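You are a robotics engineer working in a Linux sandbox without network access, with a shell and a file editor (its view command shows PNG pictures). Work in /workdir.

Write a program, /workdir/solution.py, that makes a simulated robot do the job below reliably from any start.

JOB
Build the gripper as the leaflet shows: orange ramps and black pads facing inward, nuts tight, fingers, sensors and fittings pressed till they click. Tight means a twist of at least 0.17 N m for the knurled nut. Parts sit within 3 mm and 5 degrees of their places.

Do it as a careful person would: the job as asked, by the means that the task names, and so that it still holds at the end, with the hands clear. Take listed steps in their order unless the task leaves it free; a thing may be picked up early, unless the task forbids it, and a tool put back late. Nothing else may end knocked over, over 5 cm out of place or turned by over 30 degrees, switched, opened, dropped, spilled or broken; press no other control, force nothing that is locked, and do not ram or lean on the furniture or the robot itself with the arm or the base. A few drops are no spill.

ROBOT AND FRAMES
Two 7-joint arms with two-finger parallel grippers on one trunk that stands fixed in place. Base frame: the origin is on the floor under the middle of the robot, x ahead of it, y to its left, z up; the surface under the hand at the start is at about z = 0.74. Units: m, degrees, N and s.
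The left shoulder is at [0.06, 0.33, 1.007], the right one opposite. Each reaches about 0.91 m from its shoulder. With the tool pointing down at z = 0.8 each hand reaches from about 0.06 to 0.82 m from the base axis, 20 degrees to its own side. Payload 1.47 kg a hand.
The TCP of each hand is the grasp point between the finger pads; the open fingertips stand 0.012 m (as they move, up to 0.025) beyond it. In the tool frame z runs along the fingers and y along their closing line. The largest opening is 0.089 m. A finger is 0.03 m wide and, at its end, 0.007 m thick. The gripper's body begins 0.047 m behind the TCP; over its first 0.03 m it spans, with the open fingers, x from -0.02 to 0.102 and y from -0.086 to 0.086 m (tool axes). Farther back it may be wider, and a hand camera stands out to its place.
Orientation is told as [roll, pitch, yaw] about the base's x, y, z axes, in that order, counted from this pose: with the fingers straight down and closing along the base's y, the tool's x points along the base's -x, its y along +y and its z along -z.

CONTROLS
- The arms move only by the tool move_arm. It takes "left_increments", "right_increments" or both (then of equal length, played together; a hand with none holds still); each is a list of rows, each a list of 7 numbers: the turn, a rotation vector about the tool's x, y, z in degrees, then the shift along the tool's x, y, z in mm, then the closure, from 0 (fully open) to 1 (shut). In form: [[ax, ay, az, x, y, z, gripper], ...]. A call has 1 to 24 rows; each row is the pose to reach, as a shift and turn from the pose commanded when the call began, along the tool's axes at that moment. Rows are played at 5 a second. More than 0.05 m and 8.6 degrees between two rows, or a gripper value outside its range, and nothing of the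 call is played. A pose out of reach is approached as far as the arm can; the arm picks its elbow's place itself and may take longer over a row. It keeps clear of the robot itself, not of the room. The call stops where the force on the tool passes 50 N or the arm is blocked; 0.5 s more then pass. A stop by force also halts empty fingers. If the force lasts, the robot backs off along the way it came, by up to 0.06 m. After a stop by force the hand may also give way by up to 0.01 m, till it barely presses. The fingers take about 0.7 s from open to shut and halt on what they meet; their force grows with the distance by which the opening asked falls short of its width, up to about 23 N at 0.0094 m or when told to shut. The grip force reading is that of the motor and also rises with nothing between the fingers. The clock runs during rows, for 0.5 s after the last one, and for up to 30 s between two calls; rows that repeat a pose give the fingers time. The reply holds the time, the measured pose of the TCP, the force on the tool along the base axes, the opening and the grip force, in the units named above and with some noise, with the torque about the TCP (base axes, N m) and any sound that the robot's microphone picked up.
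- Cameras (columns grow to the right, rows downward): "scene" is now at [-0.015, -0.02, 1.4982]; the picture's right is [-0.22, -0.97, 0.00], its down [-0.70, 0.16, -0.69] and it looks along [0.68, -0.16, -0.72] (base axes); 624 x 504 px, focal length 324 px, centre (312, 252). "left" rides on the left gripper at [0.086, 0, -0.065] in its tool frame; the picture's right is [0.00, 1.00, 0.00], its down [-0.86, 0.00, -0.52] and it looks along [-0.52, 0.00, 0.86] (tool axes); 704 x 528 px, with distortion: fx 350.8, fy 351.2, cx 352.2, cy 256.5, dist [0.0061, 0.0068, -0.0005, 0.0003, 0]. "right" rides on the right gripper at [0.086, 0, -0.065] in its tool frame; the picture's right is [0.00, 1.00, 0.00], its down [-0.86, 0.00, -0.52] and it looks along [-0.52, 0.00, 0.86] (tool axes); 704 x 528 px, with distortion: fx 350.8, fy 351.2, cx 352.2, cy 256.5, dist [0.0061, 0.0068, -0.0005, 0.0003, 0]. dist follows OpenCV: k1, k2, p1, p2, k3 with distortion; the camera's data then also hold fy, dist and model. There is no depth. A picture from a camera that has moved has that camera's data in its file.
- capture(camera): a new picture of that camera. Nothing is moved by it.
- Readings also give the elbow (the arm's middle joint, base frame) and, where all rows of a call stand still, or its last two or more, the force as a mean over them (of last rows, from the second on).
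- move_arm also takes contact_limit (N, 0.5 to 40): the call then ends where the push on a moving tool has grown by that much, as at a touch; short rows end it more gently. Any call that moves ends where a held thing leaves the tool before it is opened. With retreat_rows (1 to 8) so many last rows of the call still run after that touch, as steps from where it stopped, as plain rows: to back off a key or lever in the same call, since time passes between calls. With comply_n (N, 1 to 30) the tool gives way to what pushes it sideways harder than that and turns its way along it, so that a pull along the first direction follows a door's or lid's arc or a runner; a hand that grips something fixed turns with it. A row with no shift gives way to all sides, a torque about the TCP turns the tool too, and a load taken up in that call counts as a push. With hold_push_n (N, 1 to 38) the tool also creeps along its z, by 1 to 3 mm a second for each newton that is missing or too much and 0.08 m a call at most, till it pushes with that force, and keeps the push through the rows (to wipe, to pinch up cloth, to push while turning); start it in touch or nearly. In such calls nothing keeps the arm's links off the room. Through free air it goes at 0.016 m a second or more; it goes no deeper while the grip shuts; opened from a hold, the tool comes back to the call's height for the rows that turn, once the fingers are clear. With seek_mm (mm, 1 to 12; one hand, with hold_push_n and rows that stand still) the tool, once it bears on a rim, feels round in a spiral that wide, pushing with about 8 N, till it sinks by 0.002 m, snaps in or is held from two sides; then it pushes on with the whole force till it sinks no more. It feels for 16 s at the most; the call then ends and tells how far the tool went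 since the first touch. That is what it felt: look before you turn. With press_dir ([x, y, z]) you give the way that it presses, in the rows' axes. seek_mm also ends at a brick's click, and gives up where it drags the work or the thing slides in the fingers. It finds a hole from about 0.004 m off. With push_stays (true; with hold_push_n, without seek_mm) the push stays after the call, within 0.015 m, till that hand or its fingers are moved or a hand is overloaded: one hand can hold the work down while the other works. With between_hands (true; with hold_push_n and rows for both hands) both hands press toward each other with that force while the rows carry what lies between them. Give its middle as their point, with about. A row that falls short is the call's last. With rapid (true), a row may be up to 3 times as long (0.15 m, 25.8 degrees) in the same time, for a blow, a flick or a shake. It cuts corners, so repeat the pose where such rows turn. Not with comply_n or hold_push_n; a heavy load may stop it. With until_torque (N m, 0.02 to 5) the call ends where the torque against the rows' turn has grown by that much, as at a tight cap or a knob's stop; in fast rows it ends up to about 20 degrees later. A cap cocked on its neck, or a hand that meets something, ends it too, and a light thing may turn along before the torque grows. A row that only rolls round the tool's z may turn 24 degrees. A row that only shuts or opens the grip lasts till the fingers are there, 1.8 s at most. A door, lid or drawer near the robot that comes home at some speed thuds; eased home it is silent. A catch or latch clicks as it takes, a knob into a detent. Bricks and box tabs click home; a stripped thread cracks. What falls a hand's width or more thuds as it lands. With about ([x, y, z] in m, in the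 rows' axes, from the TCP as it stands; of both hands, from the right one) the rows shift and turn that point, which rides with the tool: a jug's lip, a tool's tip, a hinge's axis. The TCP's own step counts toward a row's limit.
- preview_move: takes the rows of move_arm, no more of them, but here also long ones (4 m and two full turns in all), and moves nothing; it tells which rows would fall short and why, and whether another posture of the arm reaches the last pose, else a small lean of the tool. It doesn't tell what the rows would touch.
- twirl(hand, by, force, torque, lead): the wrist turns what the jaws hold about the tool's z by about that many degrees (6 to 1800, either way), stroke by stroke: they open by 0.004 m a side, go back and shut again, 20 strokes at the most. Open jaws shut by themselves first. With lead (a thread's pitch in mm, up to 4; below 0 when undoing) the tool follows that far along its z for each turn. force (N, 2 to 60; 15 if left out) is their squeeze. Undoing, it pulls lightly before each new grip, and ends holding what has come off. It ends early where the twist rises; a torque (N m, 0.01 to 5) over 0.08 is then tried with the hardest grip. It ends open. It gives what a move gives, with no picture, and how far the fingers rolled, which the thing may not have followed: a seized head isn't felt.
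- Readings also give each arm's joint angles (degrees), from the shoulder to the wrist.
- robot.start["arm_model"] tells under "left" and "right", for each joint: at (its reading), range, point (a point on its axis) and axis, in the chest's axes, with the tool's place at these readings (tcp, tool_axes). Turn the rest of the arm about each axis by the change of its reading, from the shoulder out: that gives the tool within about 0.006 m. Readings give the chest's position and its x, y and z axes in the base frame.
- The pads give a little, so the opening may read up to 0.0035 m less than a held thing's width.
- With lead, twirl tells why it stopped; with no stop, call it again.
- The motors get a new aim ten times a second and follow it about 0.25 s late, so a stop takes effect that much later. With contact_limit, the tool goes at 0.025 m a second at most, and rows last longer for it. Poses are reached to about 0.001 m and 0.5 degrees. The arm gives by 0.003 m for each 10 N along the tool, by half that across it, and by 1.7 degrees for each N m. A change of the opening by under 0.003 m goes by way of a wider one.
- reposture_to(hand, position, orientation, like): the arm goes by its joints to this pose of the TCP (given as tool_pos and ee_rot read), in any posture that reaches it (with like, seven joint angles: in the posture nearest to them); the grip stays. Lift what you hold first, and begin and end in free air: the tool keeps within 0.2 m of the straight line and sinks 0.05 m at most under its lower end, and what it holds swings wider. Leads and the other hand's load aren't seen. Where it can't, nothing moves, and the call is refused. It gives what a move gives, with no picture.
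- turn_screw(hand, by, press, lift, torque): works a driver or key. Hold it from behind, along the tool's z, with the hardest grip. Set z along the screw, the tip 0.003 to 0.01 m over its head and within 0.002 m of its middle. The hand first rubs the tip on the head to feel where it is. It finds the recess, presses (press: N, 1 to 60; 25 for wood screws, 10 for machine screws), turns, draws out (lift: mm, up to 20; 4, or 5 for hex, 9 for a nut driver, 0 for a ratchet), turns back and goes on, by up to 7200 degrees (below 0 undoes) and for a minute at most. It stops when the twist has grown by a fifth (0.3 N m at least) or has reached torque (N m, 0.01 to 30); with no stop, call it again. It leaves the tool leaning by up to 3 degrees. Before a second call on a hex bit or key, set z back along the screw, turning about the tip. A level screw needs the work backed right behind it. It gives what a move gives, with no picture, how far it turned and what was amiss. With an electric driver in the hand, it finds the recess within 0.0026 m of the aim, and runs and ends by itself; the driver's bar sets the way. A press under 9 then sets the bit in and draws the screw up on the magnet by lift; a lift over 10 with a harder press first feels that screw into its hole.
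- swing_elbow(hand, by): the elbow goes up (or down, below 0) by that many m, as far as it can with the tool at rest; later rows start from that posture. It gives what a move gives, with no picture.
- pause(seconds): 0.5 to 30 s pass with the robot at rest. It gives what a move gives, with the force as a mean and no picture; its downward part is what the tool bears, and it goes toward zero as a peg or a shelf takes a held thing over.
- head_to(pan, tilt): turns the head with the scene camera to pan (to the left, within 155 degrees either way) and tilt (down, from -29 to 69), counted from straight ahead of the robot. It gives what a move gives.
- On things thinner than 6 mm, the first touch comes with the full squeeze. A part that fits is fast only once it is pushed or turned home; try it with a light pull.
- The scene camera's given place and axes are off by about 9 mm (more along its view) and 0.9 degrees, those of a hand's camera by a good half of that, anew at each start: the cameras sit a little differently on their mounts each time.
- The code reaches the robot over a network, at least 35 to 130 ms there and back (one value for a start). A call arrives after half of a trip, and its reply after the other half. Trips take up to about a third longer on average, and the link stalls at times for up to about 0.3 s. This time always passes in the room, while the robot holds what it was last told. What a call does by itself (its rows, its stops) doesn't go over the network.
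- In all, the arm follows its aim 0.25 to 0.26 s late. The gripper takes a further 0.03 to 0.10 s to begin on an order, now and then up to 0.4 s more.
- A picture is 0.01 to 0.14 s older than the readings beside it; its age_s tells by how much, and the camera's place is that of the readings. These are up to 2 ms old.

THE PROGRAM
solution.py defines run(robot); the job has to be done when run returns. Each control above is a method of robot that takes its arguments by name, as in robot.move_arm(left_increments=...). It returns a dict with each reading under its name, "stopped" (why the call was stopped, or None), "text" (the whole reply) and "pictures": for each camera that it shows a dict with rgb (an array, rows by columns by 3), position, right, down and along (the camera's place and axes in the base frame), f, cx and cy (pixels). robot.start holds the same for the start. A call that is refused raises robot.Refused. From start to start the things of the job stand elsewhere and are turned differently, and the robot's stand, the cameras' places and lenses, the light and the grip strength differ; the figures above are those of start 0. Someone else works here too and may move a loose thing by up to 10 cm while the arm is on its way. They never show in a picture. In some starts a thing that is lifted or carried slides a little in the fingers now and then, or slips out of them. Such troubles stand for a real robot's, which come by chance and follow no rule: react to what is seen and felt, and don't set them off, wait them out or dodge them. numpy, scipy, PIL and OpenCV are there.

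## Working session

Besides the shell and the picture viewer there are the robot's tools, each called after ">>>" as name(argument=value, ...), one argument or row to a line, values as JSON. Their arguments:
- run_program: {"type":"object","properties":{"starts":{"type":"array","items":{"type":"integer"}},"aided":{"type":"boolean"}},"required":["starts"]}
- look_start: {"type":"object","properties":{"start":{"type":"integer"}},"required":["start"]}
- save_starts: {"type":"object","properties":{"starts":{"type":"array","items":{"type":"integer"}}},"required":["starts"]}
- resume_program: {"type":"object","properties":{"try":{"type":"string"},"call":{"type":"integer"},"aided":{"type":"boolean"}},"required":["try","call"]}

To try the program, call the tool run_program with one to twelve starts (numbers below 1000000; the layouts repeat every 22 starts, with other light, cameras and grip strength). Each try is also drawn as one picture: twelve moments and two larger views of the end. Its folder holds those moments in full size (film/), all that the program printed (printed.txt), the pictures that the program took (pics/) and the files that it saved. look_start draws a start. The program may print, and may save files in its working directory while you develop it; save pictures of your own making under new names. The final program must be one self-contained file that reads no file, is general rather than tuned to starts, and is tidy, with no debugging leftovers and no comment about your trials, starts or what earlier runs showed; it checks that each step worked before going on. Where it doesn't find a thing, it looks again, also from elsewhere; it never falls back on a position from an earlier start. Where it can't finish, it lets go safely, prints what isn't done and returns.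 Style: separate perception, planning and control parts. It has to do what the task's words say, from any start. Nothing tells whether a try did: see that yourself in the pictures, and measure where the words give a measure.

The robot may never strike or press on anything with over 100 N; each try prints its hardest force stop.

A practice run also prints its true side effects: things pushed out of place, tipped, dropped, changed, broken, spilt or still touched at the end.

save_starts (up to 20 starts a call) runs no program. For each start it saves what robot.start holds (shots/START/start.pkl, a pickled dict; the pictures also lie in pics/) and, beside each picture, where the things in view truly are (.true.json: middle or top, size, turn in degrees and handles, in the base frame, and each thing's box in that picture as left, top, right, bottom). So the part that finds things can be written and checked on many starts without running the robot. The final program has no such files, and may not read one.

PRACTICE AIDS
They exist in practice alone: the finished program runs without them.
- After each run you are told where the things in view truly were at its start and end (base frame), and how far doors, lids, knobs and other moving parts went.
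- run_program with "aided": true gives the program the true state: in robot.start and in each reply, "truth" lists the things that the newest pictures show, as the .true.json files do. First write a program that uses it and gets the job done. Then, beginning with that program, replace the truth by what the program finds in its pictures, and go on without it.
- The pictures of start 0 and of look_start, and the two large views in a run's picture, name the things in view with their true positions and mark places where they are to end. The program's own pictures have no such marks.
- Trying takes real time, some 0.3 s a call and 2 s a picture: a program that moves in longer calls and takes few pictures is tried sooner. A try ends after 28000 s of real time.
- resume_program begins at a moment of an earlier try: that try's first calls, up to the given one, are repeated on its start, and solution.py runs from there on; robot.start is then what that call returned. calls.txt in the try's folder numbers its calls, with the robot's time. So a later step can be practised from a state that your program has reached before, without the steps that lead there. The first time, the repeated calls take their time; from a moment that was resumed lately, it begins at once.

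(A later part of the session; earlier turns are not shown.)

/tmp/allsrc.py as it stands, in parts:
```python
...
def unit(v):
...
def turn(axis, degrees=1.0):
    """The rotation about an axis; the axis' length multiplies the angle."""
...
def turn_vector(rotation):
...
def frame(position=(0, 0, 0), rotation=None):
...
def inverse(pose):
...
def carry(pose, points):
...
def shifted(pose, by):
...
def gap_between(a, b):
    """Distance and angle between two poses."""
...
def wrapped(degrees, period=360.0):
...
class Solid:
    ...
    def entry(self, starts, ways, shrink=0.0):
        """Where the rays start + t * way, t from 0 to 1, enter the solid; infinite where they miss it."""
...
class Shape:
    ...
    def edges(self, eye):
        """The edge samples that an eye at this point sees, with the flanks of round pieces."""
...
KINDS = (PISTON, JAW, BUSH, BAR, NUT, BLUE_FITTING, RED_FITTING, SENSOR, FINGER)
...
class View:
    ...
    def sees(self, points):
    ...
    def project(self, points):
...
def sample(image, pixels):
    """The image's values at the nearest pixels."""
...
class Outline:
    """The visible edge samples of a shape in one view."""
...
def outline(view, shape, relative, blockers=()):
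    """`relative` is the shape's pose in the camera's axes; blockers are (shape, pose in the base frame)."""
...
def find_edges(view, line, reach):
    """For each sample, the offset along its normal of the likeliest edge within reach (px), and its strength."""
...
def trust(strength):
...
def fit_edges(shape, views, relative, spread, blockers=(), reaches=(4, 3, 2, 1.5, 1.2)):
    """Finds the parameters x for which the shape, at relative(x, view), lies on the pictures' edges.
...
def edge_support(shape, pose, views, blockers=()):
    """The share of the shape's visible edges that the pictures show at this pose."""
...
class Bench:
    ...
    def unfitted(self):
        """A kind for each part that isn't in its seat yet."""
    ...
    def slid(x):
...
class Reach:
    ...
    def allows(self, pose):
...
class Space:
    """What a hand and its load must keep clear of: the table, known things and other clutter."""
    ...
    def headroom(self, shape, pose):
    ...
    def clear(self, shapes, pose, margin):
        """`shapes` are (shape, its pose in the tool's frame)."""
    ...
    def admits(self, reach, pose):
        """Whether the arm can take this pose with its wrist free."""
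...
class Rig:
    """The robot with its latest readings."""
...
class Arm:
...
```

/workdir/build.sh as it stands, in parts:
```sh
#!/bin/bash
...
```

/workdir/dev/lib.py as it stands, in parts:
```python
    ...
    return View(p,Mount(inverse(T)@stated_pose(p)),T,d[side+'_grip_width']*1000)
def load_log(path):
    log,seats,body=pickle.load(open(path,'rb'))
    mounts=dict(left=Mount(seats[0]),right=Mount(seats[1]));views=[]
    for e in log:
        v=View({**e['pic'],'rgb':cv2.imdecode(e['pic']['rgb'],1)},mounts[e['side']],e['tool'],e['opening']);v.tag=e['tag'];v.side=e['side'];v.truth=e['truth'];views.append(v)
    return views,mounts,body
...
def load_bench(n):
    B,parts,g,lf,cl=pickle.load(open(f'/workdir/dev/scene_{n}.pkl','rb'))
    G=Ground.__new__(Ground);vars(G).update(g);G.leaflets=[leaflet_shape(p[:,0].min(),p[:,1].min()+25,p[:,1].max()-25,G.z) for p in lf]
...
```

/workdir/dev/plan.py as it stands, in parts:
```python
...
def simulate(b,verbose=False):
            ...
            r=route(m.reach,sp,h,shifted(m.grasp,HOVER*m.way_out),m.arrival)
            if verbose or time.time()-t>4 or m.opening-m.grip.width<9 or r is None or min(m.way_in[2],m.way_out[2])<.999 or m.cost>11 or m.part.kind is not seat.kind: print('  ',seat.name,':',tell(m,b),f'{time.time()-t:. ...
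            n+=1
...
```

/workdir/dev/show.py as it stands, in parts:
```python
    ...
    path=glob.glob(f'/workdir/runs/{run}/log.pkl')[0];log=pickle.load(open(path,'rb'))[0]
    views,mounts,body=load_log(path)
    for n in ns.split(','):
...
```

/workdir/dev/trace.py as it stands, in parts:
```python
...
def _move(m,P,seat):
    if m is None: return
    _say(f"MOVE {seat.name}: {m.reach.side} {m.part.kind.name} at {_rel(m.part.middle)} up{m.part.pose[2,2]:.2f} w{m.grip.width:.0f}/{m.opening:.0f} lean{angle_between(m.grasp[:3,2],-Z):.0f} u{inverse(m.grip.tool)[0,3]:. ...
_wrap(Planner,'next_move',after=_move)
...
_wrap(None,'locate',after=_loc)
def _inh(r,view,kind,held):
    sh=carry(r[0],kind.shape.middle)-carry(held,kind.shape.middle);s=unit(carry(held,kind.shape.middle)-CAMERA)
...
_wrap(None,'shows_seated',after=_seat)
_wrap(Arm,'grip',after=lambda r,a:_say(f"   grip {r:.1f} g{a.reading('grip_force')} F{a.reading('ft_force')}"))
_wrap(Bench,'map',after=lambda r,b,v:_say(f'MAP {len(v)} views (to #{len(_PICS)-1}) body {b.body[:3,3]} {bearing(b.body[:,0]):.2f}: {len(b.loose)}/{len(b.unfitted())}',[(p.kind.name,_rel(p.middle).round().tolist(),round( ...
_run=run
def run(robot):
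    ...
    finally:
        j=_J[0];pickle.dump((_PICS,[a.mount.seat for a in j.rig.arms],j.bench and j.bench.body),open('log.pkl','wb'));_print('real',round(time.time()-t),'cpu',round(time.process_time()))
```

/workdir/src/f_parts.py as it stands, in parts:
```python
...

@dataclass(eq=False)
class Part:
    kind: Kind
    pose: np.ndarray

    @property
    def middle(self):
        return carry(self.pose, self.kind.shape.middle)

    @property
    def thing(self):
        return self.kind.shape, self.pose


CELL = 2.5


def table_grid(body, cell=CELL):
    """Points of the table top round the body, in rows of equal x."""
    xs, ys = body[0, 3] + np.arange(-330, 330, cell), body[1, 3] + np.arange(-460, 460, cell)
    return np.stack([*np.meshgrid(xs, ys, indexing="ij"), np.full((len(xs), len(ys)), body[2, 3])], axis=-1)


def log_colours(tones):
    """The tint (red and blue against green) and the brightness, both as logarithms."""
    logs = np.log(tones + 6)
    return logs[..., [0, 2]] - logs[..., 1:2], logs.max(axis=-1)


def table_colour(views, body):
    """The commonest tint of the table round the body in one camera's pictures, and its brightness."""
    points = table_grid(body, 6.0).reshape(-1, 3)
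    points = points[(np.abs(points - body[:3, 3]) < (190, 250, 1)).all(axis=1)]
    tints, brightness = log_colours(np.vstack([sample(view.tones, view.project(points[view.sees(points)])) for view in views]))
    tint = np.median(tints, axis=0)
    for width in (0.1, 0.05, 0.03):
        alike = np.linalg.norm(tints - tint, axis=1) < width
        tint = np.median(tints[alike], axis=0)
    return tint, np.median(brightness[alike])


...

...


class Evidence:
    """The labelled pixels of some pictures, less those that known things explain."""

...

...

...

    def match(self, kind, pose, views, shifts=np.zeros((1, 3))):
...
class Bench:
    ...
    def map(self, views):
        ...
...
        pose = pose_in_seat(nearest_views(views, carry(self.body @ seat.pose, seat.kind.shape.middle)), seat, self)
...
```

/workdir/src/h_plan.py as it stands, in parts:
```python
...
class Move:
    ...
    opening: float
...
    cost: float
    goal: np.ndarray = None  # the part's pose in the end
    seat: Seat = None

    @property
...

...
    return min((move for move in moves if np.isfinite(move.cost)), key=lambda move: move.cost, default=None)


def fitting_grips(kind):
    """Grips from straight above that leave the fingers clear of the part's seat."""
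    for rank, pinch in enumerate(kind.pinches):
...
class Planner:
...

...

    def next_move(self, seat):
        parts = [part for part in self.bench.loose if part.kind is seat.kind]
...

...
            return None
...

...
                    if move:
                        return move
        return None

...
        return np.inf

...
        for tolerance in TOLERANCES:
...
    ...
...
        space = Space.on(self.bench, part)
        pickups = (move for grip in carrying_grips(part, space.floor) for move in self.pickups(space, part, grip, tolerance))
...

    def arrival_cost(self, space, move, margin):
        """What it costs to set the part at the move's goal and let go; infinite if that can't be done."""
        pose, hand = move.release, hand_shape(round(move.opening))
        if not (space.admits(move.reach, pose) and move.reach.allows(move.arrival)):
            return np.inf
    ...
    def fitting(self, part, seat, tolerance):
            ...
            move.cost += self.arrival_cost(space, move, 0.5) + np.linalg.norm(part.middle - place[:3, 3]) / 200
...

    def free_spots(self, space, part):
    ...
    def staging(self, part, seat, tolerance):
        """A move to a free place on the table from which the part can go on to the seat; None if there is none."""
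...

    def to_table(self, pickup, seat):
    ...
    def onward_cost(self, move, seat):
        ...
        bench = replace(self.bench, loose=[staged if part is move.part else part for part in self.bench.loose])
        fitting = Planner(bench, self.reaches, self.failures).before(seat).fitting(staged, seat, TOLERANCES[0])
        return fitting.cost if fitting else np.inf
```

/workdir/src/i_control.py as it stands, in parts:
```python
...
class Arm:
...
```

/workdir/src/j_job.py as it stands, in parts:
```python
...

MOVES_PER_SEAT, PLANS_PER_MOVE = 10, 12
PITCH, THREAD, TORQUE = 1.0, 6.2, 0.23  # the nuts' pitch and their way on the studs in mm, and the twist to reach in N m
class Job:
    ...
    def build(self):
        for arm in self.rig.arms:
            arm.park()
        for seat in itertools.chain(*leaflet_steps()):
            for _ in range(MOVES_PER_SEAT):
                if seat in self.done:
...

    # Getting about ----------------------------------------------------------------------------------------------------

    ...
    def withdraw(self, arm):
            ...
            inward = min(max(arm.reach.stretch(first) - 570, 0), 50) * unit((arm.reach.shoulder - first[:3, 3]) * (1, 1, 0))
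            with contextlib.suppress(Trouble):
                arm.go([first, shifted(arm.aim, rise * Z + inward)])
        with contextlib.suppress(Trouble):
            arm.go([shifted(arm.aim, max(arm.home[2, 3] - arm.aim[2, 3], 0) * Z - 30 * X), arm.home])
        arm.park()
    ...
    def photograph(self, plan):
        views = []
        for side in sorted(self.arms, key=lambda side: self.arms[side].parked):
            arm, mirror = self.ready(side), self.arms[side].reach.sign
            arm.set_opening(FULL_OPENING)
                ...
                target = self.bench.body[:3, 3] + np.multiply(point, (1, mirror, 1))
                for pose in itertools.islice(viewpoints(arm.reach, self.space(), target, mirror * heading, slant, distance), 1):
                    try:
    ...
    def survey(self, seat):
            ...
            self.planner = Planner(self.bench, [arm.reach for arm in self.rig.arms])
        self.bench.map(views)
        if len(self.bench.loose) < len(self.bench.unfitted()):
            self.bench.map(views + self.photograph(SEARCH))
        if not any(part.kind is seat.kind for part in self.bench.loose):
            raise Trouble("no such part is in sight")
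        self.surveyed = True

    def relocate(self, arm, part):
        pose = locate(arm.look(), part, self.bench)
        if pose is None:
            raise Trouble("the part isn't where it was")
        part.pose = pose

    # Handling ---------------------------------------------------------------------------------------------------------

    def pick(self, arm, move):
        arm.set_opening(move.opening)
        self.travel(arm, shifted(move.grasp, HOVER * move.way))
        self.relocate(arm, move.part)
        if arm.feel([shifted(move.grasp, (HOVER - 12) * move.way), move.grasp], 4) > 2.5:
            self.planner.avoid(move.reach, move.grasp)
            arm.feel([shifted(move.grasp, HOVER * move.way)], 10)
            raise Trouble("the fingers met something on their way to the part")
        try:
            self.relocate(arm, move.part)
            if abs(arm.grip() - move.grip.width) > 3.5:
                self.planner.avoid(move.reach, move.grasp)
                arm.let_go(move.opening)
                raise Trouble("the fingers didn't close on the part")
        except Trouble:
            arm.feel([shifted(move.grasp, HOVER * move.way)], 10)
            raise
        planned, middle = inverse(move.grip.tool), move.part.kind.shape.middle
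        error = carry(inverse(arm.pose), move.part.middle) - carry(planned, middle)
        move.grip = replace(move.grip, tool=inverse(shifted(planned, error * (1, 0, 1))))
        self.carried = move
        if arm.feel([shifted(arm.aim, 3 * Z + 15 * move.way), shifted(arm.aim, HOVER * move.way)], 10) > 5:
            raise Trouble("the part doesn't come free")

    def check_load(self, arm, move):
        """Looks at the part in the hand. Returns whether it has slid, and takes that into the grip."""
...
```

```bash
cd /workdir && grep -n "class Aim\|commanded" src/i_control.py && grep -n "SEATS" src/*.py && python - <<'EOF'
p='src/f_parts.py';s=open(p).read()

a=s.index("@dataclass(eq=False)\nclass Bench:")
s=s[:a]+'''@dataclass(eq=False)
class Bench:
    """What is known of the workplace. `filled` counts the seats that have their part."""
    body: np.ndarray
    ground: Ground = None
    clutter: np.ndarray = field(default_factory=lambda: np.zeros((0, 3)))
    loose: list = field(default_factory=list)
    filled: int = 0

    @property
    def assembly(self):
        return [(BODY, self.body)] + [(seat.kind.shape, self.body @ seat.pose) for seat in SEATS[:self.filled]]

    def things(self, without=None):
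        return self.assembly + [part.thing for part in self.loose if part is not without]

    def map(self, views):
        """Finds the table, the loose parts and the clutter anew. A part may already stand in the next seat."""
        for mount in {view.mount for view in views}:
            mount.table_tint, mount.table_brightness = table_colour([view for view in views if view.mount is mount], self.body)
        seat, evidence = SEATS[self.filled], Evidence(views, self.assembly)
        pose = pose_in_seat(evidence.best_views(carry(self.body @ seat.pose, seat.kind.shape.middle), everywhere=True), seat, self)
        begun = [] if pose is None else [Part(seat.kind, pose)]
        for part in begun:
            evidence.explain(*part.thing)
        self.ground = Ground(evidence, self.body)
        evidence.confine(self.ground)
        self.loose = begun + find_parts(evidence, self.ground, [other.kind for other in SEATS[self.filled + len(begun):]])
        self.clutter = self.ground.clutter(evidence, evidence.known)


def locate(view, part, bench):
    """The pose at which a close view shows a loose part, near where it was last; None if it isn't there."""
    evidence, kind = Evidence([view], bench.things(without=part)), part.kind
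    relative = inverse(view.pose) @ part.pose
    if len(outline(view, kind.shape, relative, evidence.known).pixels) < 0.4 * len(kind.shape.edges(inverse(relative)[:3, 3])):
        return part.pose

    def rated(guess):
        pose = refined(kind, guess, [view], evidence.known)
        return max(likeness(evidence, kind, pose, [view]), edge_support(kind.shape, pose, [view], evidence.known) - 0.05), pose

    score, pose = rated(part.pose)
    if score <= CLOSE_UP:
        steps = np.linspace(-12, 12, 13)
        shifts = np.array([(x, y, 0) for x in steps for y in steps])
        turned = [frame(part.middle, turn(Z, yaw)) @ frame(-part.middle) @ part.pose for yaw in (0, -4, 4, -10, 10)]
        score, pose = max((rated(shifted(guess, shifts[evidence.match(kind, guess, [view], shifts)[0].argmax()])) for guess in turned),
                          key=lambda entry: entry[0])
    return pose if score > CLOSE_UP else None


def pose_in_seat(views, seat, bench):
    """The pose of a part that stands in this seat or on its rim; None if the pictures show none. Height takes two pictures."""
    place, known, stereo = bench.body @ seat.pose, bench.assembly, len(views) > 1
    poses = [refined(seat.kind, shifted(place, height * Z), views, known, loose=stereo)
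             for height in (np.arange(0, min(seat.depth, 21) + 1, 2.5) if stereo else (0,))] if views else []
    support, pose = max(((edge_support(seat.kind.shape, pose, views, known), pose) for pose in poses),
                        key=lambda entry: entry[0], default=(0.0, None))
    return pose if support > 0.55 and np.linalg.norm(pose[:2, 3] - place[:2, 3]) < 4 else None


def is_home(pose, seat, bench):
    """Whether a part at this pose, if any, is in its place."""
    if pose is None:
        return False
    distance, angle = gap_between(pose, bench.body @ seat.pose)
    return distance < 1.9 and angle < 4.5


class Imprint:
    """How a part lay in the fingers when they had just closed, and the edges it showed then. They tell later if it has slid."""
    SLIDES = np.arange(-7, 10.1, 0.25)

    def __init__(self, view, kind, expected, blockers):
        camera, aside = inverse(view.mount.seat), unit(np.cross(view.tool[:3, 1], Z)) @ view.tool[:3, :3]
        step, _, support = fit_edges(kind.shape, [view], lambda x, _: camera @ shifted(expected, x[0] * aside), (1.5,), blockers)
        self.held = shifted(expected, step[0] * aside) if support > 0.5 else expected
        line = outline(view, kind.shape, camera @ self.held, blockers)
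        offsets, strength = find_edges(view, line, 1.5)
        self.points, self.normals, self.offsets = carry(camera @ self.held, line.points), line.normals, offsets
        self.along = camera[:3, 2]
        motion = unit(view.pixels(self.points + self.along) - line.pixels)
        self.weights = trust(strength) * (motion * line.normals).sum(axis=1) ** 2

    def agreement(self, view, slide):
        pixels = view.pixels(self.points + slide * self.along) + self.offsets[:, None] * self.normals
        offsets, strength = find_edges(view, Outline(self.points, pixels, self.normals, np.zeros(len(pixels))), 1.5)
        return self.weights @ (trust(strength) * np.exp(-(offsets / 1.2) ** 2)) / max(self.weights.sum(), 3)

    def slide(self, view):
        """How far the part has slid out along the fingers; None if it isn't seen anywhere on that way."""
        scores = np.array([self.agreement(view, slide) for slide in self.SLIDES])
        best = (scores + 0.1 * (np.abs(self.SLIDES) < 0.6)).argmax()
        return float(self.SLIDES[best]) if scores[best] > 0.4 else None
'''
s=s.replace('''    def best_views(self, point, count=7):
        shown = [view for view, labels in self.labels.items()
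                 if view.sees(point[None])[0] and sample(labels, view.project(point))[0] != UNKNOWN]
        return sorted(shown, key=lambda view: np.linalg.norm(view.eye - point))[:count]
''','''    def best_views(self, point):
        """The nearest pictures in which nothing known hides this point."""
        return nearest_views([view for view, labels in self.labels.items() if sample(labels, view.project(point))[0] != UNKNOWN], point)
''')
s=s.replace('''class Evidence:
''','''def nearest_views(views, point, count=7):
    return sorted((view for view in views if view.sees(point[None])[0]), key=lambda view: np.linalg.norm(view.eye - point))[:count]


class Evidence:
''')
s=s.replace("evidence.best_views(carry(self.body @ seat.pose, seat.kind.shape.middle), everywhere=True)","nearest_views(views, carry(self.body @ seat.pose, seat.kind.shape.middle))")
open(p,'w').write(s)

p='src/h_plan.py';s=open(p).read()
s=s.replace('''    way: np.ndarray  # the hand comes in against this direction and leaves along it
    cost: float
    goal: np.ndarray = None  # the part's pose in the end
    seat: Seat = None
''','''    way_in: np.ndarray  # the direction from which the hand comes to the part
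    way_out: np.ndarray  # the direction in which it lifts the part; None for one that stands in its seat and stays there
    cost: float
    goal: np.ndarray = None  # the part's pose in the end
    seat: Seat = None
''')
s=s.replace('''    @property
    def release(self):
''','''    @property
    def hover(self):
        return shifted(self.grasp, HOVER * self.way_in)

    @property
    def release(self):
''')
s=s.replace('''    @property
    def rise(self):
        """How far above the goal the part arrives."""
        return self.seat.depth + OVER_SEAT if self.seat else OVER_TABLE
''','''    @property
    def arrival(self):
        """The tool's pose from which the part is lowered."""
        return shifted(self.release, (self.seat.depth + OVER_SEAT if self.seat else OVER_TABLE) * Z)
''')
a=s.index("    def next_move(");b=s.index("    def arrival_cost(")
s=s[:a]+'''    def before(self, seat):
        """A planner for the time when this seat is the next."""
        return Planner(replace(self.bench, filled=SEATS.index(seat)), self.reaches, self.failures)

    def next_move(self, seat):
        parts = [part for part in self.bench.loose if part.kind is seat.kind]
        return (next(filter(None, (self.finishing(part, seat) for part in parts)), None) or self.rescue(seat)
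                or self.fetching(parts, seat) or self.clearing(parts))

    def finishing(self, part, seat):
        """The best move that takes hold of a part that already stands in the seat; None for any other part."""
        space, place = Space.on(self.bench, part), self.bench.body @ seat.pose
        if np.linalg.norm(part.pose[:2, 3] - place[:2, 3]) > 4:
            return None
        upright = Part(part.kind, frame(part.pose[:3, 3], place[:3, :3]))
        moves = [Move(reach, upright, grip, grip.width + 8, Z, None, grip.cost, place, seat)
                 for reach in self.reaches for grip in fitting_grips(part.kind)]
        return cheapest(replace(move, part=part, cost=move.cost + self.arrival_cost(space, move, 0.5)) for move in moves)

    def rescue(self, seat):
        """A move that takes a part away from beside the body before the growing assembly shuts it in; None if none is due."""
        for part in self.bench.loose:
            last = [other for other in SEATS if other.kind is part.kind][-1]
            if last is not seat and BODY.distance(carry(inverse(self.bench.body), part.middle)) < 60:
                later = self.before(last).difficulty(part)
                if later > 8 and later > self.difficulty(part) + 4:
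                    move = next(filter(None, (self.staging(part, last, tolerance) for tolerance in TOLERANCES)), None)
                    if move:
                        return move
        return None

    def difficulty(self, part):
        """What it costs to take the part up at all."""
        for rank, tolerance in enumerate(TOLERANCES):
            for pickup in self.carrying_pickups(part, tolerance, 12)[:1]:
                return 6 * rank + pickup.cost
        return np.inf

    def fetching(self, parts, seat):
        """The roomiest move that brings one of these parts to the seat, or else to a better place for that."""
        for tolerance in TOLERANCES:
            move = (cheapest(filter(None, (self.fitting(part, seat, tolerance) for part in parts)))
                    or next(filter(None, (self.staging(part, seat, tolerance) for part in parts)), None))
            if move:
                return move
        return None

    def clearing(self, parts):
        """A move that takes away a neighbour of one of these parts."""
        neighbours = [other for other in self.bench.loose if other not in parts and
                      any(other.kind.shape.distance(carry(inverse(other.pose), part.middle)) < 50 for part in parts)]
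        return next(filter(None, (self.staging(other, None, tolerance) for tolerance in TOLERANCES for other in neighbours)), None)

    def pickups(self, space, part, grip, tolerance):
        """The moves, as yet without a goal, by which an arm can take the part by this grip."""
        (play, margin), grasp, shape = tolerance, part.pose @ grip.tool, part.kind.shape
        reaches = [reach for reach in self.reaches if space.admits(reach, grasp)]
        wide, tight = hand_shape(round(grip.width + play)), hand_shape(round(grip.width))
        if not reaches or space.headroom(wide, grasp) < 0.5:
            return []
        gap = min(space.gap(hand, grasp, 10) for hand in (wide, tight))
        if gap < margin:
            return []
        touching, wires, stretches = space.gap(shape, part.pose), carry(part.pose, shape.wires), np.linspace(5, HOVER, 9)
        away = unit((part.middle - space.points[np.linalg.norm(space.points - part.middle, axis=1).argmin()]) * (1, 1, 0))

        def hand_passes(way):
            return all(space.gap(wide, shifted(grasp, far * way), margin) >= margin for far in stretches)

        def spares_part(way):
            return all(wide.distance(carry(inverse(shifted(grasp, far * way)), wires)).min() > 1 for far in stretches)

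        def part_passes(way):
            return all(space.gap(shape, shifted(part.pose, far * way)) >= min(margin, touching - 0.5 + far / 12) for far in stretches)

        ways = unit([Z, -grasp[:3, 2], Z + 0.2 * away, Z + 0.6 * away, 0.3 * Z + away])
        way_in = next((way for way in ways[:4] if spares_part(way) and hand_passes(way)), None)
        way_out = None if way_in is None else next((way for way in ways if part_passes(way) and hand_passes(way)), None)
        if way_out is None:
            return []
        moves = [Move(reach, part, grip, grip.width + play, way_in, way_out, grip.cost + (10 - gap) / 3 + self.strain(reach, grasp))
                 for reach in reaches if all(reach.allows(shifted(grasp, HOVER * way)) for way in (way_in, way_out))]
        return [move for move in moves if np.isfinite(move.cost)]

    def carrying_pickups(self, part, tolerance, count):
        """So many of the plainest ways to take the part up as it lies, the cheapest first."""
        space = Space.on(self.bench, part)
        pickups = (move for grip in carrying_grips(part, space.floor) for move in self.pickups(space, part, grip, tolerance))
        return sorted(itertools.islice(pickups, count), key=lambda move: move.cost)

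'''+s[b:]
s=s.replace("move.reach.allows(shifted(pose, move.rise * Z))","move.reach.allows(move.arrival)")
s=s.replace("        return min((move for move in moves if np.isfinite(move.cost)), key=lambda move: move.cost, default=None)\n","        return cheapest(moves)\n")
s=s.replace('''        space = Space.on(self.bench, part)
        pickups = (move for grip in carrying_grips(part, space.floor) for move in self.pickups(space, part, grip, tolerance))
        pickups = sorted(itertools.islice(pickups, 60), key=lambda move: move.cost)[:12:2]
        return next(filter(None, (self.to_table(pickup, seat) for pickup in pickups)), None)
''','''        return next(filter(None, (self.to_table(pickup, seat) for pickup in self.carrying_pickups(part, tolerance, 60)[:12:2])), None)
''')
s=s.replace("Planner(bench, self.reaches, self.failures).fitting(staged","Planner(bench, self.reaches, self.failures).before(seat).fitting(staged")
s=s.replace('''def fitting_grips(kind):
''','''def cheapest(moves):
    return min((move for move in moves if np.isfinite(move.cost)), key=lambda move: move.cost, default=None)


def fitting_grips(kind):
''')
s=s.replace('''        upright = Part(part.kind, frame(part.pose[:3, 3], place[:3, :3]))
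        moves = [Move(reach, upright, grip, grip.width + 8, Z, None, grip.cost, place, seat)
                 for reach in self.reaches for grip in fitting_grips(part.kind)]
        return cheapest(replace(move, part=part, cost=move.cost + self.arrival_cost(space, move, 0.5)) for move in moves)
''','''        moves = [Move(reach, part, grip, grip.width + 8, Z, None, grip.cost, place, seat)
                 for reach in self.reaches for grip in fitting_grips(part.kind)]
        return cheapest(replace(move, cost=move.cost + self.arrival_cost(space, move, 0.5)) for move in moves)
''')
open(p,'w').write(s)
EOF
sed -i 's/for seat in sum(leaflet_steps(),\[\]):/for seat in SEATS:/; s/b.filled.append(seat)/b.filled+=1/g; s/shifted(g,m.rise\*Z)/m.arrival/; s/shifted(m.goal@m.grip.tool,m.rise\*Z)/m.arrival/; s/shifted(m.grasp,HOVER\*m.way)/shifted(m.grasp,HOVER*m.way_out)/; s/m\.way\[2\]/min(m.way_in[2],m.way_out[2])/g; s/way{m.way}/way{m.way_in}{m.way_out}/; s/or m.cost>11/or m.cost>11 or m.part.kind is not seat.kind/; s/for i in range(4)/for i in range(7)/' dev/plan.py; cat dev/mk_bench.py
```

```text
21:class Aim:
22:    """A Kalman filter for an arm's commanded pose, from which rows count but which no reading tells."""
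88:        return self.commanded.pose
112:                self.commanded.follow(nearest_on([began] + batch, self.pose))
113:                self.commanded.blur(2 * unit(batch[-1][:3, 3] - began[:3, 3]))
118:            self.commanded.follow(batch[-1])
122:        """Starts anew from the measured pose, after a call that left the commanded one unknown."""
123:        self.commanded = Aim(self.pose)
135:        self.commanded.correct(self.pose)
143:                self.commanded.correct(self.pose)
src/c_models.py:152:SEATS = leaflet_steps()
import time
exec(open('/workdir/dev/lib.py').read())
for f in sys.argv[1:]:
    views,B=dataset(f);b=Bench(B);t=time.time();b.map(views)
    print(f,len(b.loose),len(b.clutter),round(time.time()-t))
    pickle.dump((B,[(KINDS.index(p.kind),p.pose) for p in b.loose],{k:v for k,v in vars(b.ground).items() if k!='leaflets'},[l.points for l in b.ground.leaflets],b.clutter),open('dev/scene_'+f[14:17]+'.pkl','wb'))
```

```bash
cd /workdir && python - <<'EOF'
p='src/j_job.py';s=open(p).read()
a=s.index("MOVES_PER_SEAT, PLANS");b=s.index("    # Getting about")
s=s[:a]+'''TRIES_PER_SEAT, PLANS_PER_MOVE = 14, 12
PITCH, THREAD, TORQUE = 1.0, 6.2, 0.23  # the nuts' pitch and their way on the studs in mm, and the twist to reach in N m


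class Job:
    """Fills the seats in the leaflet's order. After any trouble it clears the hands, looks again and plans anew."""

    def __init__(self, robot):
        self.rig = Rig(robot)
        self.arms = {arm.side: arm for arm in self.rig.arms}
        self.bench = self.planner = None
        self.surveyed, self.surveys = False, 0
        self.carried = self.imprint = None  # the move whose part is in a hand, and how it lies there
        self.fixed = None  # the last seat whose part was felt to be home and fast
        self.overlooked = []  # places at which a close view didn't show the part that was mapped there

    @property
    def open_seats(self):
        return SEATS[self.bench.filled if self.bench else 0:]

    def build(self):
        for arm in self.rig.arms:
            with contextlib.suppress(Trouble):
                arm.park()
        for seat in SEATS:
            for _ in range(TRIES_PER_SEAT):
                if seat not in self.open_seats:
                    break
                try:
                    self.advance(seat)
                except (Trouble, ArithmeticError, LookupError, ValueError, cv2.error) as trouble:
                    print(f"{seat.name}: {trouble}")
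                    self.clear_hands()
                    self.surveyed = False
            if seat in self.open_seats:
                return

    def advance(self, seat):
        """Makes one move toward filling the seat."""
        if not self.surveyed:
            self.survey(seat)
            if (seat.fixing == "lay" or self.fixed is seat) and self.bench.fill():
                return
        arm, move = self.plan(seat)
        self.take(arm, move)
        if move.way_out is not None:
            self.bring(arm, move)
        if move.seat:
            self.fit(arm, move)
        else:
            self.set_down(arm, move)

    def plan(self, seat):
        """The next move that the robot's own preview agrees with, and its arm made ready."""
        for _ in range(PLANS_PER_MOVE):
            move = self.planner.next_move(seat)
            if move is None:
                break
            arm = self.ready(move.reach.side)
            beyond = arm.shortfall([move.hover, move.grasp, move.arrival, move.release])
            if beyond is None:
                return arm, move
            self.planner.avoid(move.reach, move.grasp if beyond < 2 else move.release, np.inf)
        raise Trouble("there is no way to take such a part")

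'''+s[b:]
s=s.replace('''        arm.park()
        if not arm.parked:
''','''        with contextlib.suppress(Trouble):
            arm.park()
        if not arm.parked:
''')
s=s.replace('''        views = []
        for side in sorted(self.arms, key=lambda side: self.arms[side].parked):
''','''        """Takes the pictures of a plan with both hands, from other bearings at each survey."""
        views, aside = [], wrapped(17 * self.surveys, 60)
        for side in sorted(self.arms, key=lambda side: self.arms[side].parked):
''')
s=s.replace("target, mirror * heading, slant","target, mirror * heading + aside, slant")
a=s.index("        self.bench.map(views)\n")
s=s[:a]+'''        self.bench.map(views)
        if len(self.bench.loose) < len(self.open_seats):
            self.bench.map(views + self.photograph(SEARCH))
        self.surveys += 1
        if not any(part.kind is seat.kind for part in self.bench.loose):
            raise Trouble("no such part is in sight")
        self.surveyed = True

    def relocate(self, arm, part):
        """Takes a close look at the part. The map is believed instead if it has shown the part there a second time."""
        pose = locate(arm.look(), part, self.bench)
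        if pose is not None:
            part.pose = pose
        elif not any(np.linalg.norm(part.middle - place) < 3 for place in self.overlooked):
            self.overlooked.append(part.middle)
            raise Trouble("the part isn't where it was")

    def check_load(self, arm, move):
        """Looks at the part in the hand and takes a slide into the grip. Returns whether it lies there as is believed."""
        slide = self.imprint.slide(arm.look()) if abs(arm.opening - move.grip.width) < 3.5 else None
        if slide is not None:
            move.grip = replace(move.grip, tool=inverse(shifted(self.imprint.held, slide * (abs(slide) > 0.7) * Z)))
        return slide is not None

    # Handling ---------------------------------------------------------------------------------------------------------

    def take(self, arm, move):
        """Closes the fingers on the part and notes how it lies between them."""
        arm.set_opening(move.opening)
        self.travel(arm, move.hover)
        if move.way_out is not None:
            self.relocate(arm, move.part)
        if arm.feel([shifted(move.hover, -12 * move.way_in), move.grasp], 4) > 2.5 and arm.feel([move.grasp], 3) > 2.5:
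            self.give_up(arm, move, "the fingers met something on their way to the part")
        if abs(arm.grip() - move.grip.width) > 3.5:
            self.give_up(arm, move, "the fingers didn't close on the part")
        planned, middle = inverse(move.grip.tool), move.part.kind.shape.middle
        error = carry(inverse(arm.pose), move.part.middle) - carry(planned, middle)
        self.imprint = Imprint(arm.look(), move.part.kind, shifted(planned, error * (1, 0, 1)), self.bench.things(without=move.part))
        move.grip = replace(move.grip, tool=inverse(self.imprint.held))
        self.carried = move

    def give_up(self, arm, move, reason):
        """Leaves the part where it is, and backs off."""
        self.planner.avoid(move.reach, move.grasp)
        self.carried = None
        arm.let_go(move.opening)
        arm.feel([move.hover], 10)
        raise Trouble(reason)

    def bring(self, arm, move):
        """Lifts the part and carries it to above its goal."""
        start = arm.aim
        if arm.feel([shifted(start, 3 * Z + 15 * move.way_out), shifted(start, HOVER * move.way_out)], 10) > 5:
            arm.feel([start], 10)
            self.give_up(arm, move, "the part doesn't come free")
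        self.travel(arm, move.arrival)
        if not self.check_load(arm, move) and move.seat:
            raise Trouble("the part has shifted in the fingers")
        if move.seat:
            arm.go([shifted(move.release, (move.seat.depth + 4) * Z)], 8)

    def put_aside(self, arm, move):
        """Takes the part in the hand to a free place on the table."""
        rise = move.arrival[2, 3] - arm.aim[2, 3]
        if rise > 0 and np.linalg.norm(arm.aim[:2, 3] - move.release[:2, 3]) < 15 and arm.feel([shifted(arm.aim, rise * Z)], 15) > 5:
            raise Trouble("the part doesn't come free")
        move = self.carried = (self.planner.to_table(move, move.seat) or self.planner.to_table(move, None)
                               or replace(move, goal=move.part.pose, seat=None))
        self.travel(arm, move.arrival)
        self.check_load(arm, move)
        self.set_down(arm, move)

    def set_down(self, arm, move):
        for limit in (3, 5):
            arm.feel([shifted(move.release, min(15, self.height(arm, move)) * Z), shifted(move.release, -10 * Z)], limit)
            if self.height(arm, move) < 2:
                break
        if self.height(arm, move) > 12:
            self.planner.avoid(move.reach, move.release, np.inf)
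            raise Trouble("the place on the table isn't free")
        self.let_go(arm, move, HOVER)
        move.part.pose = settled(move.part.kind, move.goal, self.bench.ground.z)

    def let_go(self, arm, move, rise):
        arm.let_go(move.opening)
        self.carried = None
        arm.go([shifted(arm.aim, 10 * Z), shifted(arm.aim, rise * Z)], 15)

    @staticmethod
    def height(arm, move):
        """How far the part in the hand is above its goal."""
        return arm.pose[2, 3] - move.release[2, 3]

    # Fitting ----------------------------------------------------------------------------------------------------------

    def fit(self, arm, move):
        """Sends the part home, makes it fast, lets go and looks whether it is there."""
        seat = move.seat
        self.rig.sounds.clear()
        self.insert(arm, move, THREAD if seat.fixing == "screw" else 0.0)
        if seat.fixing == "click":
            self.latch(arm, move)
        elif seat.fixing == "screw":
            self.screw_down(arm, move)
        self.let_go(arm, move, 35)
        self.fixed, pose = seat, pose_in_seat([arm.look()], seat, self.bench)
        move.part.pose = move.part.pose if pose is None else pose
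        if pose is None or not self.bench.fill():
            raise Trouble("the part isn't seen in its place")

    def insert(self, arm, move, level):
        """Lowers the part till it rests so far above its seat: gently, then more firmly, then feeling round for the way."""
        for limit, seeking in ((6, False), (12, False), (8, True), (8, True)):
            if seeking:
                arm.seek(10, 3)
                self.check_load(arm, move)
            target = shifted(arm.aim, (level - self.height(arm, move)) * Z) if seeking else shifted(move.release, level * Z)
            if self.height(arm, move) > level - 1 or seeking:
                arm.feel([shifted(target, -(1 + limit / 3) * Z)], limit)
            if self.height(arm, move) < level + 1.5:
                return
        self.planner.avoid(move.reach, move.release)
        raise Trouble("the part doesn't go in")

    def latch(self, arm, move):
        """Presses the part till it clicks, or holds against a light pull."""
        for limit in (10, 15, 19):
            if self.rig.latched:
                return
            arm.feel([shifted(arm.aim, -(1 + limit / 2.2) * Z)], limit)
        if not self.rig.latched:
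            pressed = self.height(arm, move)
            arm.feel([shifted(arm.aim, 2.5 * Z)], 3)
            if self.height(arm, move) > pressed + 1.2 or "pop" in self.rig.sounds:
                raise Trouble("the part doesn't click home")

    def screw_down(self, arm, move):
        """Turns the nut down till it is tight. One that binds early is backed off and started again."""
        way = min(self.height(arm, move), THREAD)
        for _ in range(3):
            turned = self.tighten(arm, move, way)
            if turned > 360 * (way / PITCH - 1.5):
                return
            arm.twirl(-(turned + 90), 2 * TORQUE, -PITCH)
            arm.let_go(move.opening)
        raise Trouble("the nut binds before it is down")

    def tighten(self, arm, move, way):
        """Turns the nut, which has so far to go, till the twist has risen twice running. Returns the angle turned."""
        turned, stops = 0.0, 0
        while True:
            rolled, risen = arm.twirl(90 if stops else 720, TORQUE, PITCH)
            turned, stops = turned + rolled, stops + 1 if risen else 0
            if stops == 2:
                return turned
            if turned > 360 * (way / PITCH + 4) or rolled < 1 and not risen:
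                raise Trouble("the nut doesn't tighten")
            arm.go([shifted(move.release, max(way - turned / 360 * PITCH, 0) * Z)])


def run(robot):
    job = Job(robot)
    try:
        job.build()
    finally:
        job.clear_hands()
        print("Not done: " + ", ".join(seat.name for seat in job.open_seats) if job.open_seats else "The gripper is built.")
'''
open(p,'w').write(s)

p='src/f_parts.py';s=open(p).read()
a=s.index("def is_home(");b=s.index("class Imprint:")
s=s[:a]+s[b:]
s=s.replace('''    def map(self, views):
''','''    def fill(self):
        """Counts the next seat as filled if a part is known to sit in its place. Returns whether one is."""
        seat = SEATS[self.filled]
        for part in self.loose:
            distance, angle = gap_between(part.pose, self.body @ seat.pose)
            if part.kind is seat.kind and distance < 1.9 and angle < 4.5:
                self.loose.remove(part)
                self.filled += 1
                return True
        return False

    def map(self, views):
''')
open(p,'w').write(s)

p='dev/trace.py';s=open(p).read()
s=s.replace("way{m.way}","way{m.way_in if m.way_in[2]<.999 else ''}{m.way_out if m.way_out is None or m.way_out[2]<.999 else ''}")
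a=s.index("def _inh(");b=s.index("_wrap(Arm,'grip'")
s=s[:a]+'''def _imp(r,im,view,kind,expected,blockers):
    im.kind=kind;_PICS[-1].update(tag='imprint',kind=KINDS.index(kind),pose=view.tool@im.held,expected=expected)
    _say(f"   imprint #{len(_PICS)-1} shift{(im.held-expected)[:3,3]} weight {im.weights.sum():.0f} self {im.agreement(view,0):.2f}")
_wrap(Imprint,'__init__',after=_imp)
def _inh(r,im,view):
    sc=np.array([im.agreement(view,x) for x in im.SLIDES]);far=np.abs(im.SLIDES-(r or 0))>1.2
    _PICS[-1].update(tag='held',kind=KINDS.index(im.kind),pose=view.tool@shifted(im.held,(r or 0)*Z))
    _say(f"   held #{len(_PICS)-1} {im.kind.name} {'SLID' if r is None or abs(r)>.7 else ''} {r} best {sc.max():.2f} at0 {sc[np.abs(im.SLIDES)<.6].max():.2f} other {sc[far].max():.2f}")
_wrap(Imprint,'slide',after=_inh)
def _seat(r,views,seat,bench):
    pose=bench.body@seat.pose
    if len(views)==1: _PICS[-1].update(tag='seat',kind=KINDS.index(seat.kind),pose=pose if r is None else r,seat=seat.name)
    _say(f"   seated #{len(_PICS)-1} {seat.name} n{len(views)}",None if r is None else f"d{(r-pose)[:3,3]} a{gap_between(r,pose)[1]:.1f} edge {edge_support(seat.kind.shape,r,views,bench.assembly):.2f}")
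_wrap(None,'pose_in_seat',after=_seat)
_INN=[]
_wrap(Aim,'correct',before=lambda a,m:_INN.append(np.r_[m[:3,3]-a.pose[:3,3],turn_vector(m[:3,:3]@a.pose[:3,:3].T),np.sqrt(np.diag(a.doubt))]))
'''+s[b:]
s=s.replace("{len(b.unfitted())}","{len(SEATS)-b.filled}").replace("_print('real'","np.save('inn.npy',np.array(_INN));_print('real'")
open(p,'w').write(s)
EOF
./build.sh dev/trace.py && python -m pyflakes solution.py 2>/dev/null | head; cat > dev/mk_bench2.py <<'EOF'
import time
exec(open('/workdir/dev/lib.py').read())
for n in sys.argv[1:]:
    views,mounts,B=load_log(f'runs/027_start{n}/log.pkl');b=Bench(B);t=time.time();b.map(views[3:19])
    print(n,len(b.loose),len(b.clutter),round(time.time()-t))
    pickle.dump((B,[(KINDS.index(p.kind),p.pose) for p in b.loose],{k:v for k,v in vars(b.ground).items() if k!='leaflets'},[l.points for l in b.ground.leaflets],b.clutter),open(f'dev/scene_{n}.pkl','wb'))
EOF
(python dev/mk_bench2.py 0 1 2 3 && python dev/plan.py 0 1 2 3) > /tmp/a.txt 2>&1 & (python dev/mk_bench2.py 4 5 6 8 && python dev/plan.py 4 5 6 8) > /tmp/b.txt 2>&1; wait; cat /tmp/a.txt /tmp/b.txt | cut -c1-200
```

```text
2142 solution.py
bash: line 423:  4792 Killed                     python dev/mk_bench2.py 0 1 2 3
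4 14 4626 9
5 14 4163 7
6 14 4072 7
8 14 4550 7
4 [630. -40.]
 moves 18 27s
5 [630. -40.]
 moves 16 23s
6 [630.  10.]
   piston : u0 gap15.0 L piston[60, 191] w22+10 lean0 st567/583 roll5/7 c2.6 5s 
   left jaw : u0 gap13.2 L jaw[-95, 126] w12+10 lean0 st435/570 roll-3/-40 c1.9 5s 
   right jaw : u0 gap15.0 R jaw[-77, -257] w12+10 lean0 st427/580 roll-5/141 c4.7 5s 
   left bush : u0 gap11.6 R bush[20, -175] w16+10 lean0 st536/374 roll39/7 c0.2 ->[-160. -160.] lean0 7s 
   left bush : u0 gap15.0 L bush[-160, -160] w16+10 lean0 st555/554 roll-7/-29 c2.8 5s 
   right bush : u-1 gap12.0 R bush[85, -49] w16+10 lean10 st596/373 roll17/-69 c0.8 ->[-160. -160.] lean10 7s 
   right bush : u0 gap15.0 R bush[-160, -160] w16+10 lean0 st372/562 roll-3/-27 c2.8 5s 
   guide bar : u0 gap8.1 L guide [-150, 0] w36+10 lean1 st449/588 roll-29/-38 c2.3 4s 
   left nut : u-4 gap9.3 L nut[-34, 107] w25+10 lean20 st436/389 roll-22/-87 c1.6 ->[-160.  160.] lean20 5s 
 moves 20 68s
8 [630. -90.]
   piston : u-0 gap6.3 R finger[62, 12] w22+10 lean0 st604/527 roll-35/-10 c2.9 ->[-160.  199.] lean0 7s 
 moves 18 32s
```

```bash
cd /workdir && free -m | head -2; python - <<'EOF'
s=open('dev/lib.py').read()
s=s.replace("def load_log(path):","def load_log(path,only=None):").replace("    for e in log:\n","    for n,e in enumerate(log):\n        if only is not None and n not in only: views.append(None);continue\n")
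open('dev/lib.py','w').write(s)
s=open('dev/show.py').read().replace("load_log(path)","load_log(path,[int(n) for n in ns.split(',')])");open('dev/show.py','w').write(s)
s=open('dev/mk_bench2.py').read().replace("log.pkl')","log.pkl',range(3,19))");open('dev/mk_bench2.py','w').write(s)
EOF
./build.sh dev/trace.py
```

```text
               total        used        free      shared  buff/cache   available
Mem:            3984         346        3495          13         366        3638
2142 solution.py
```

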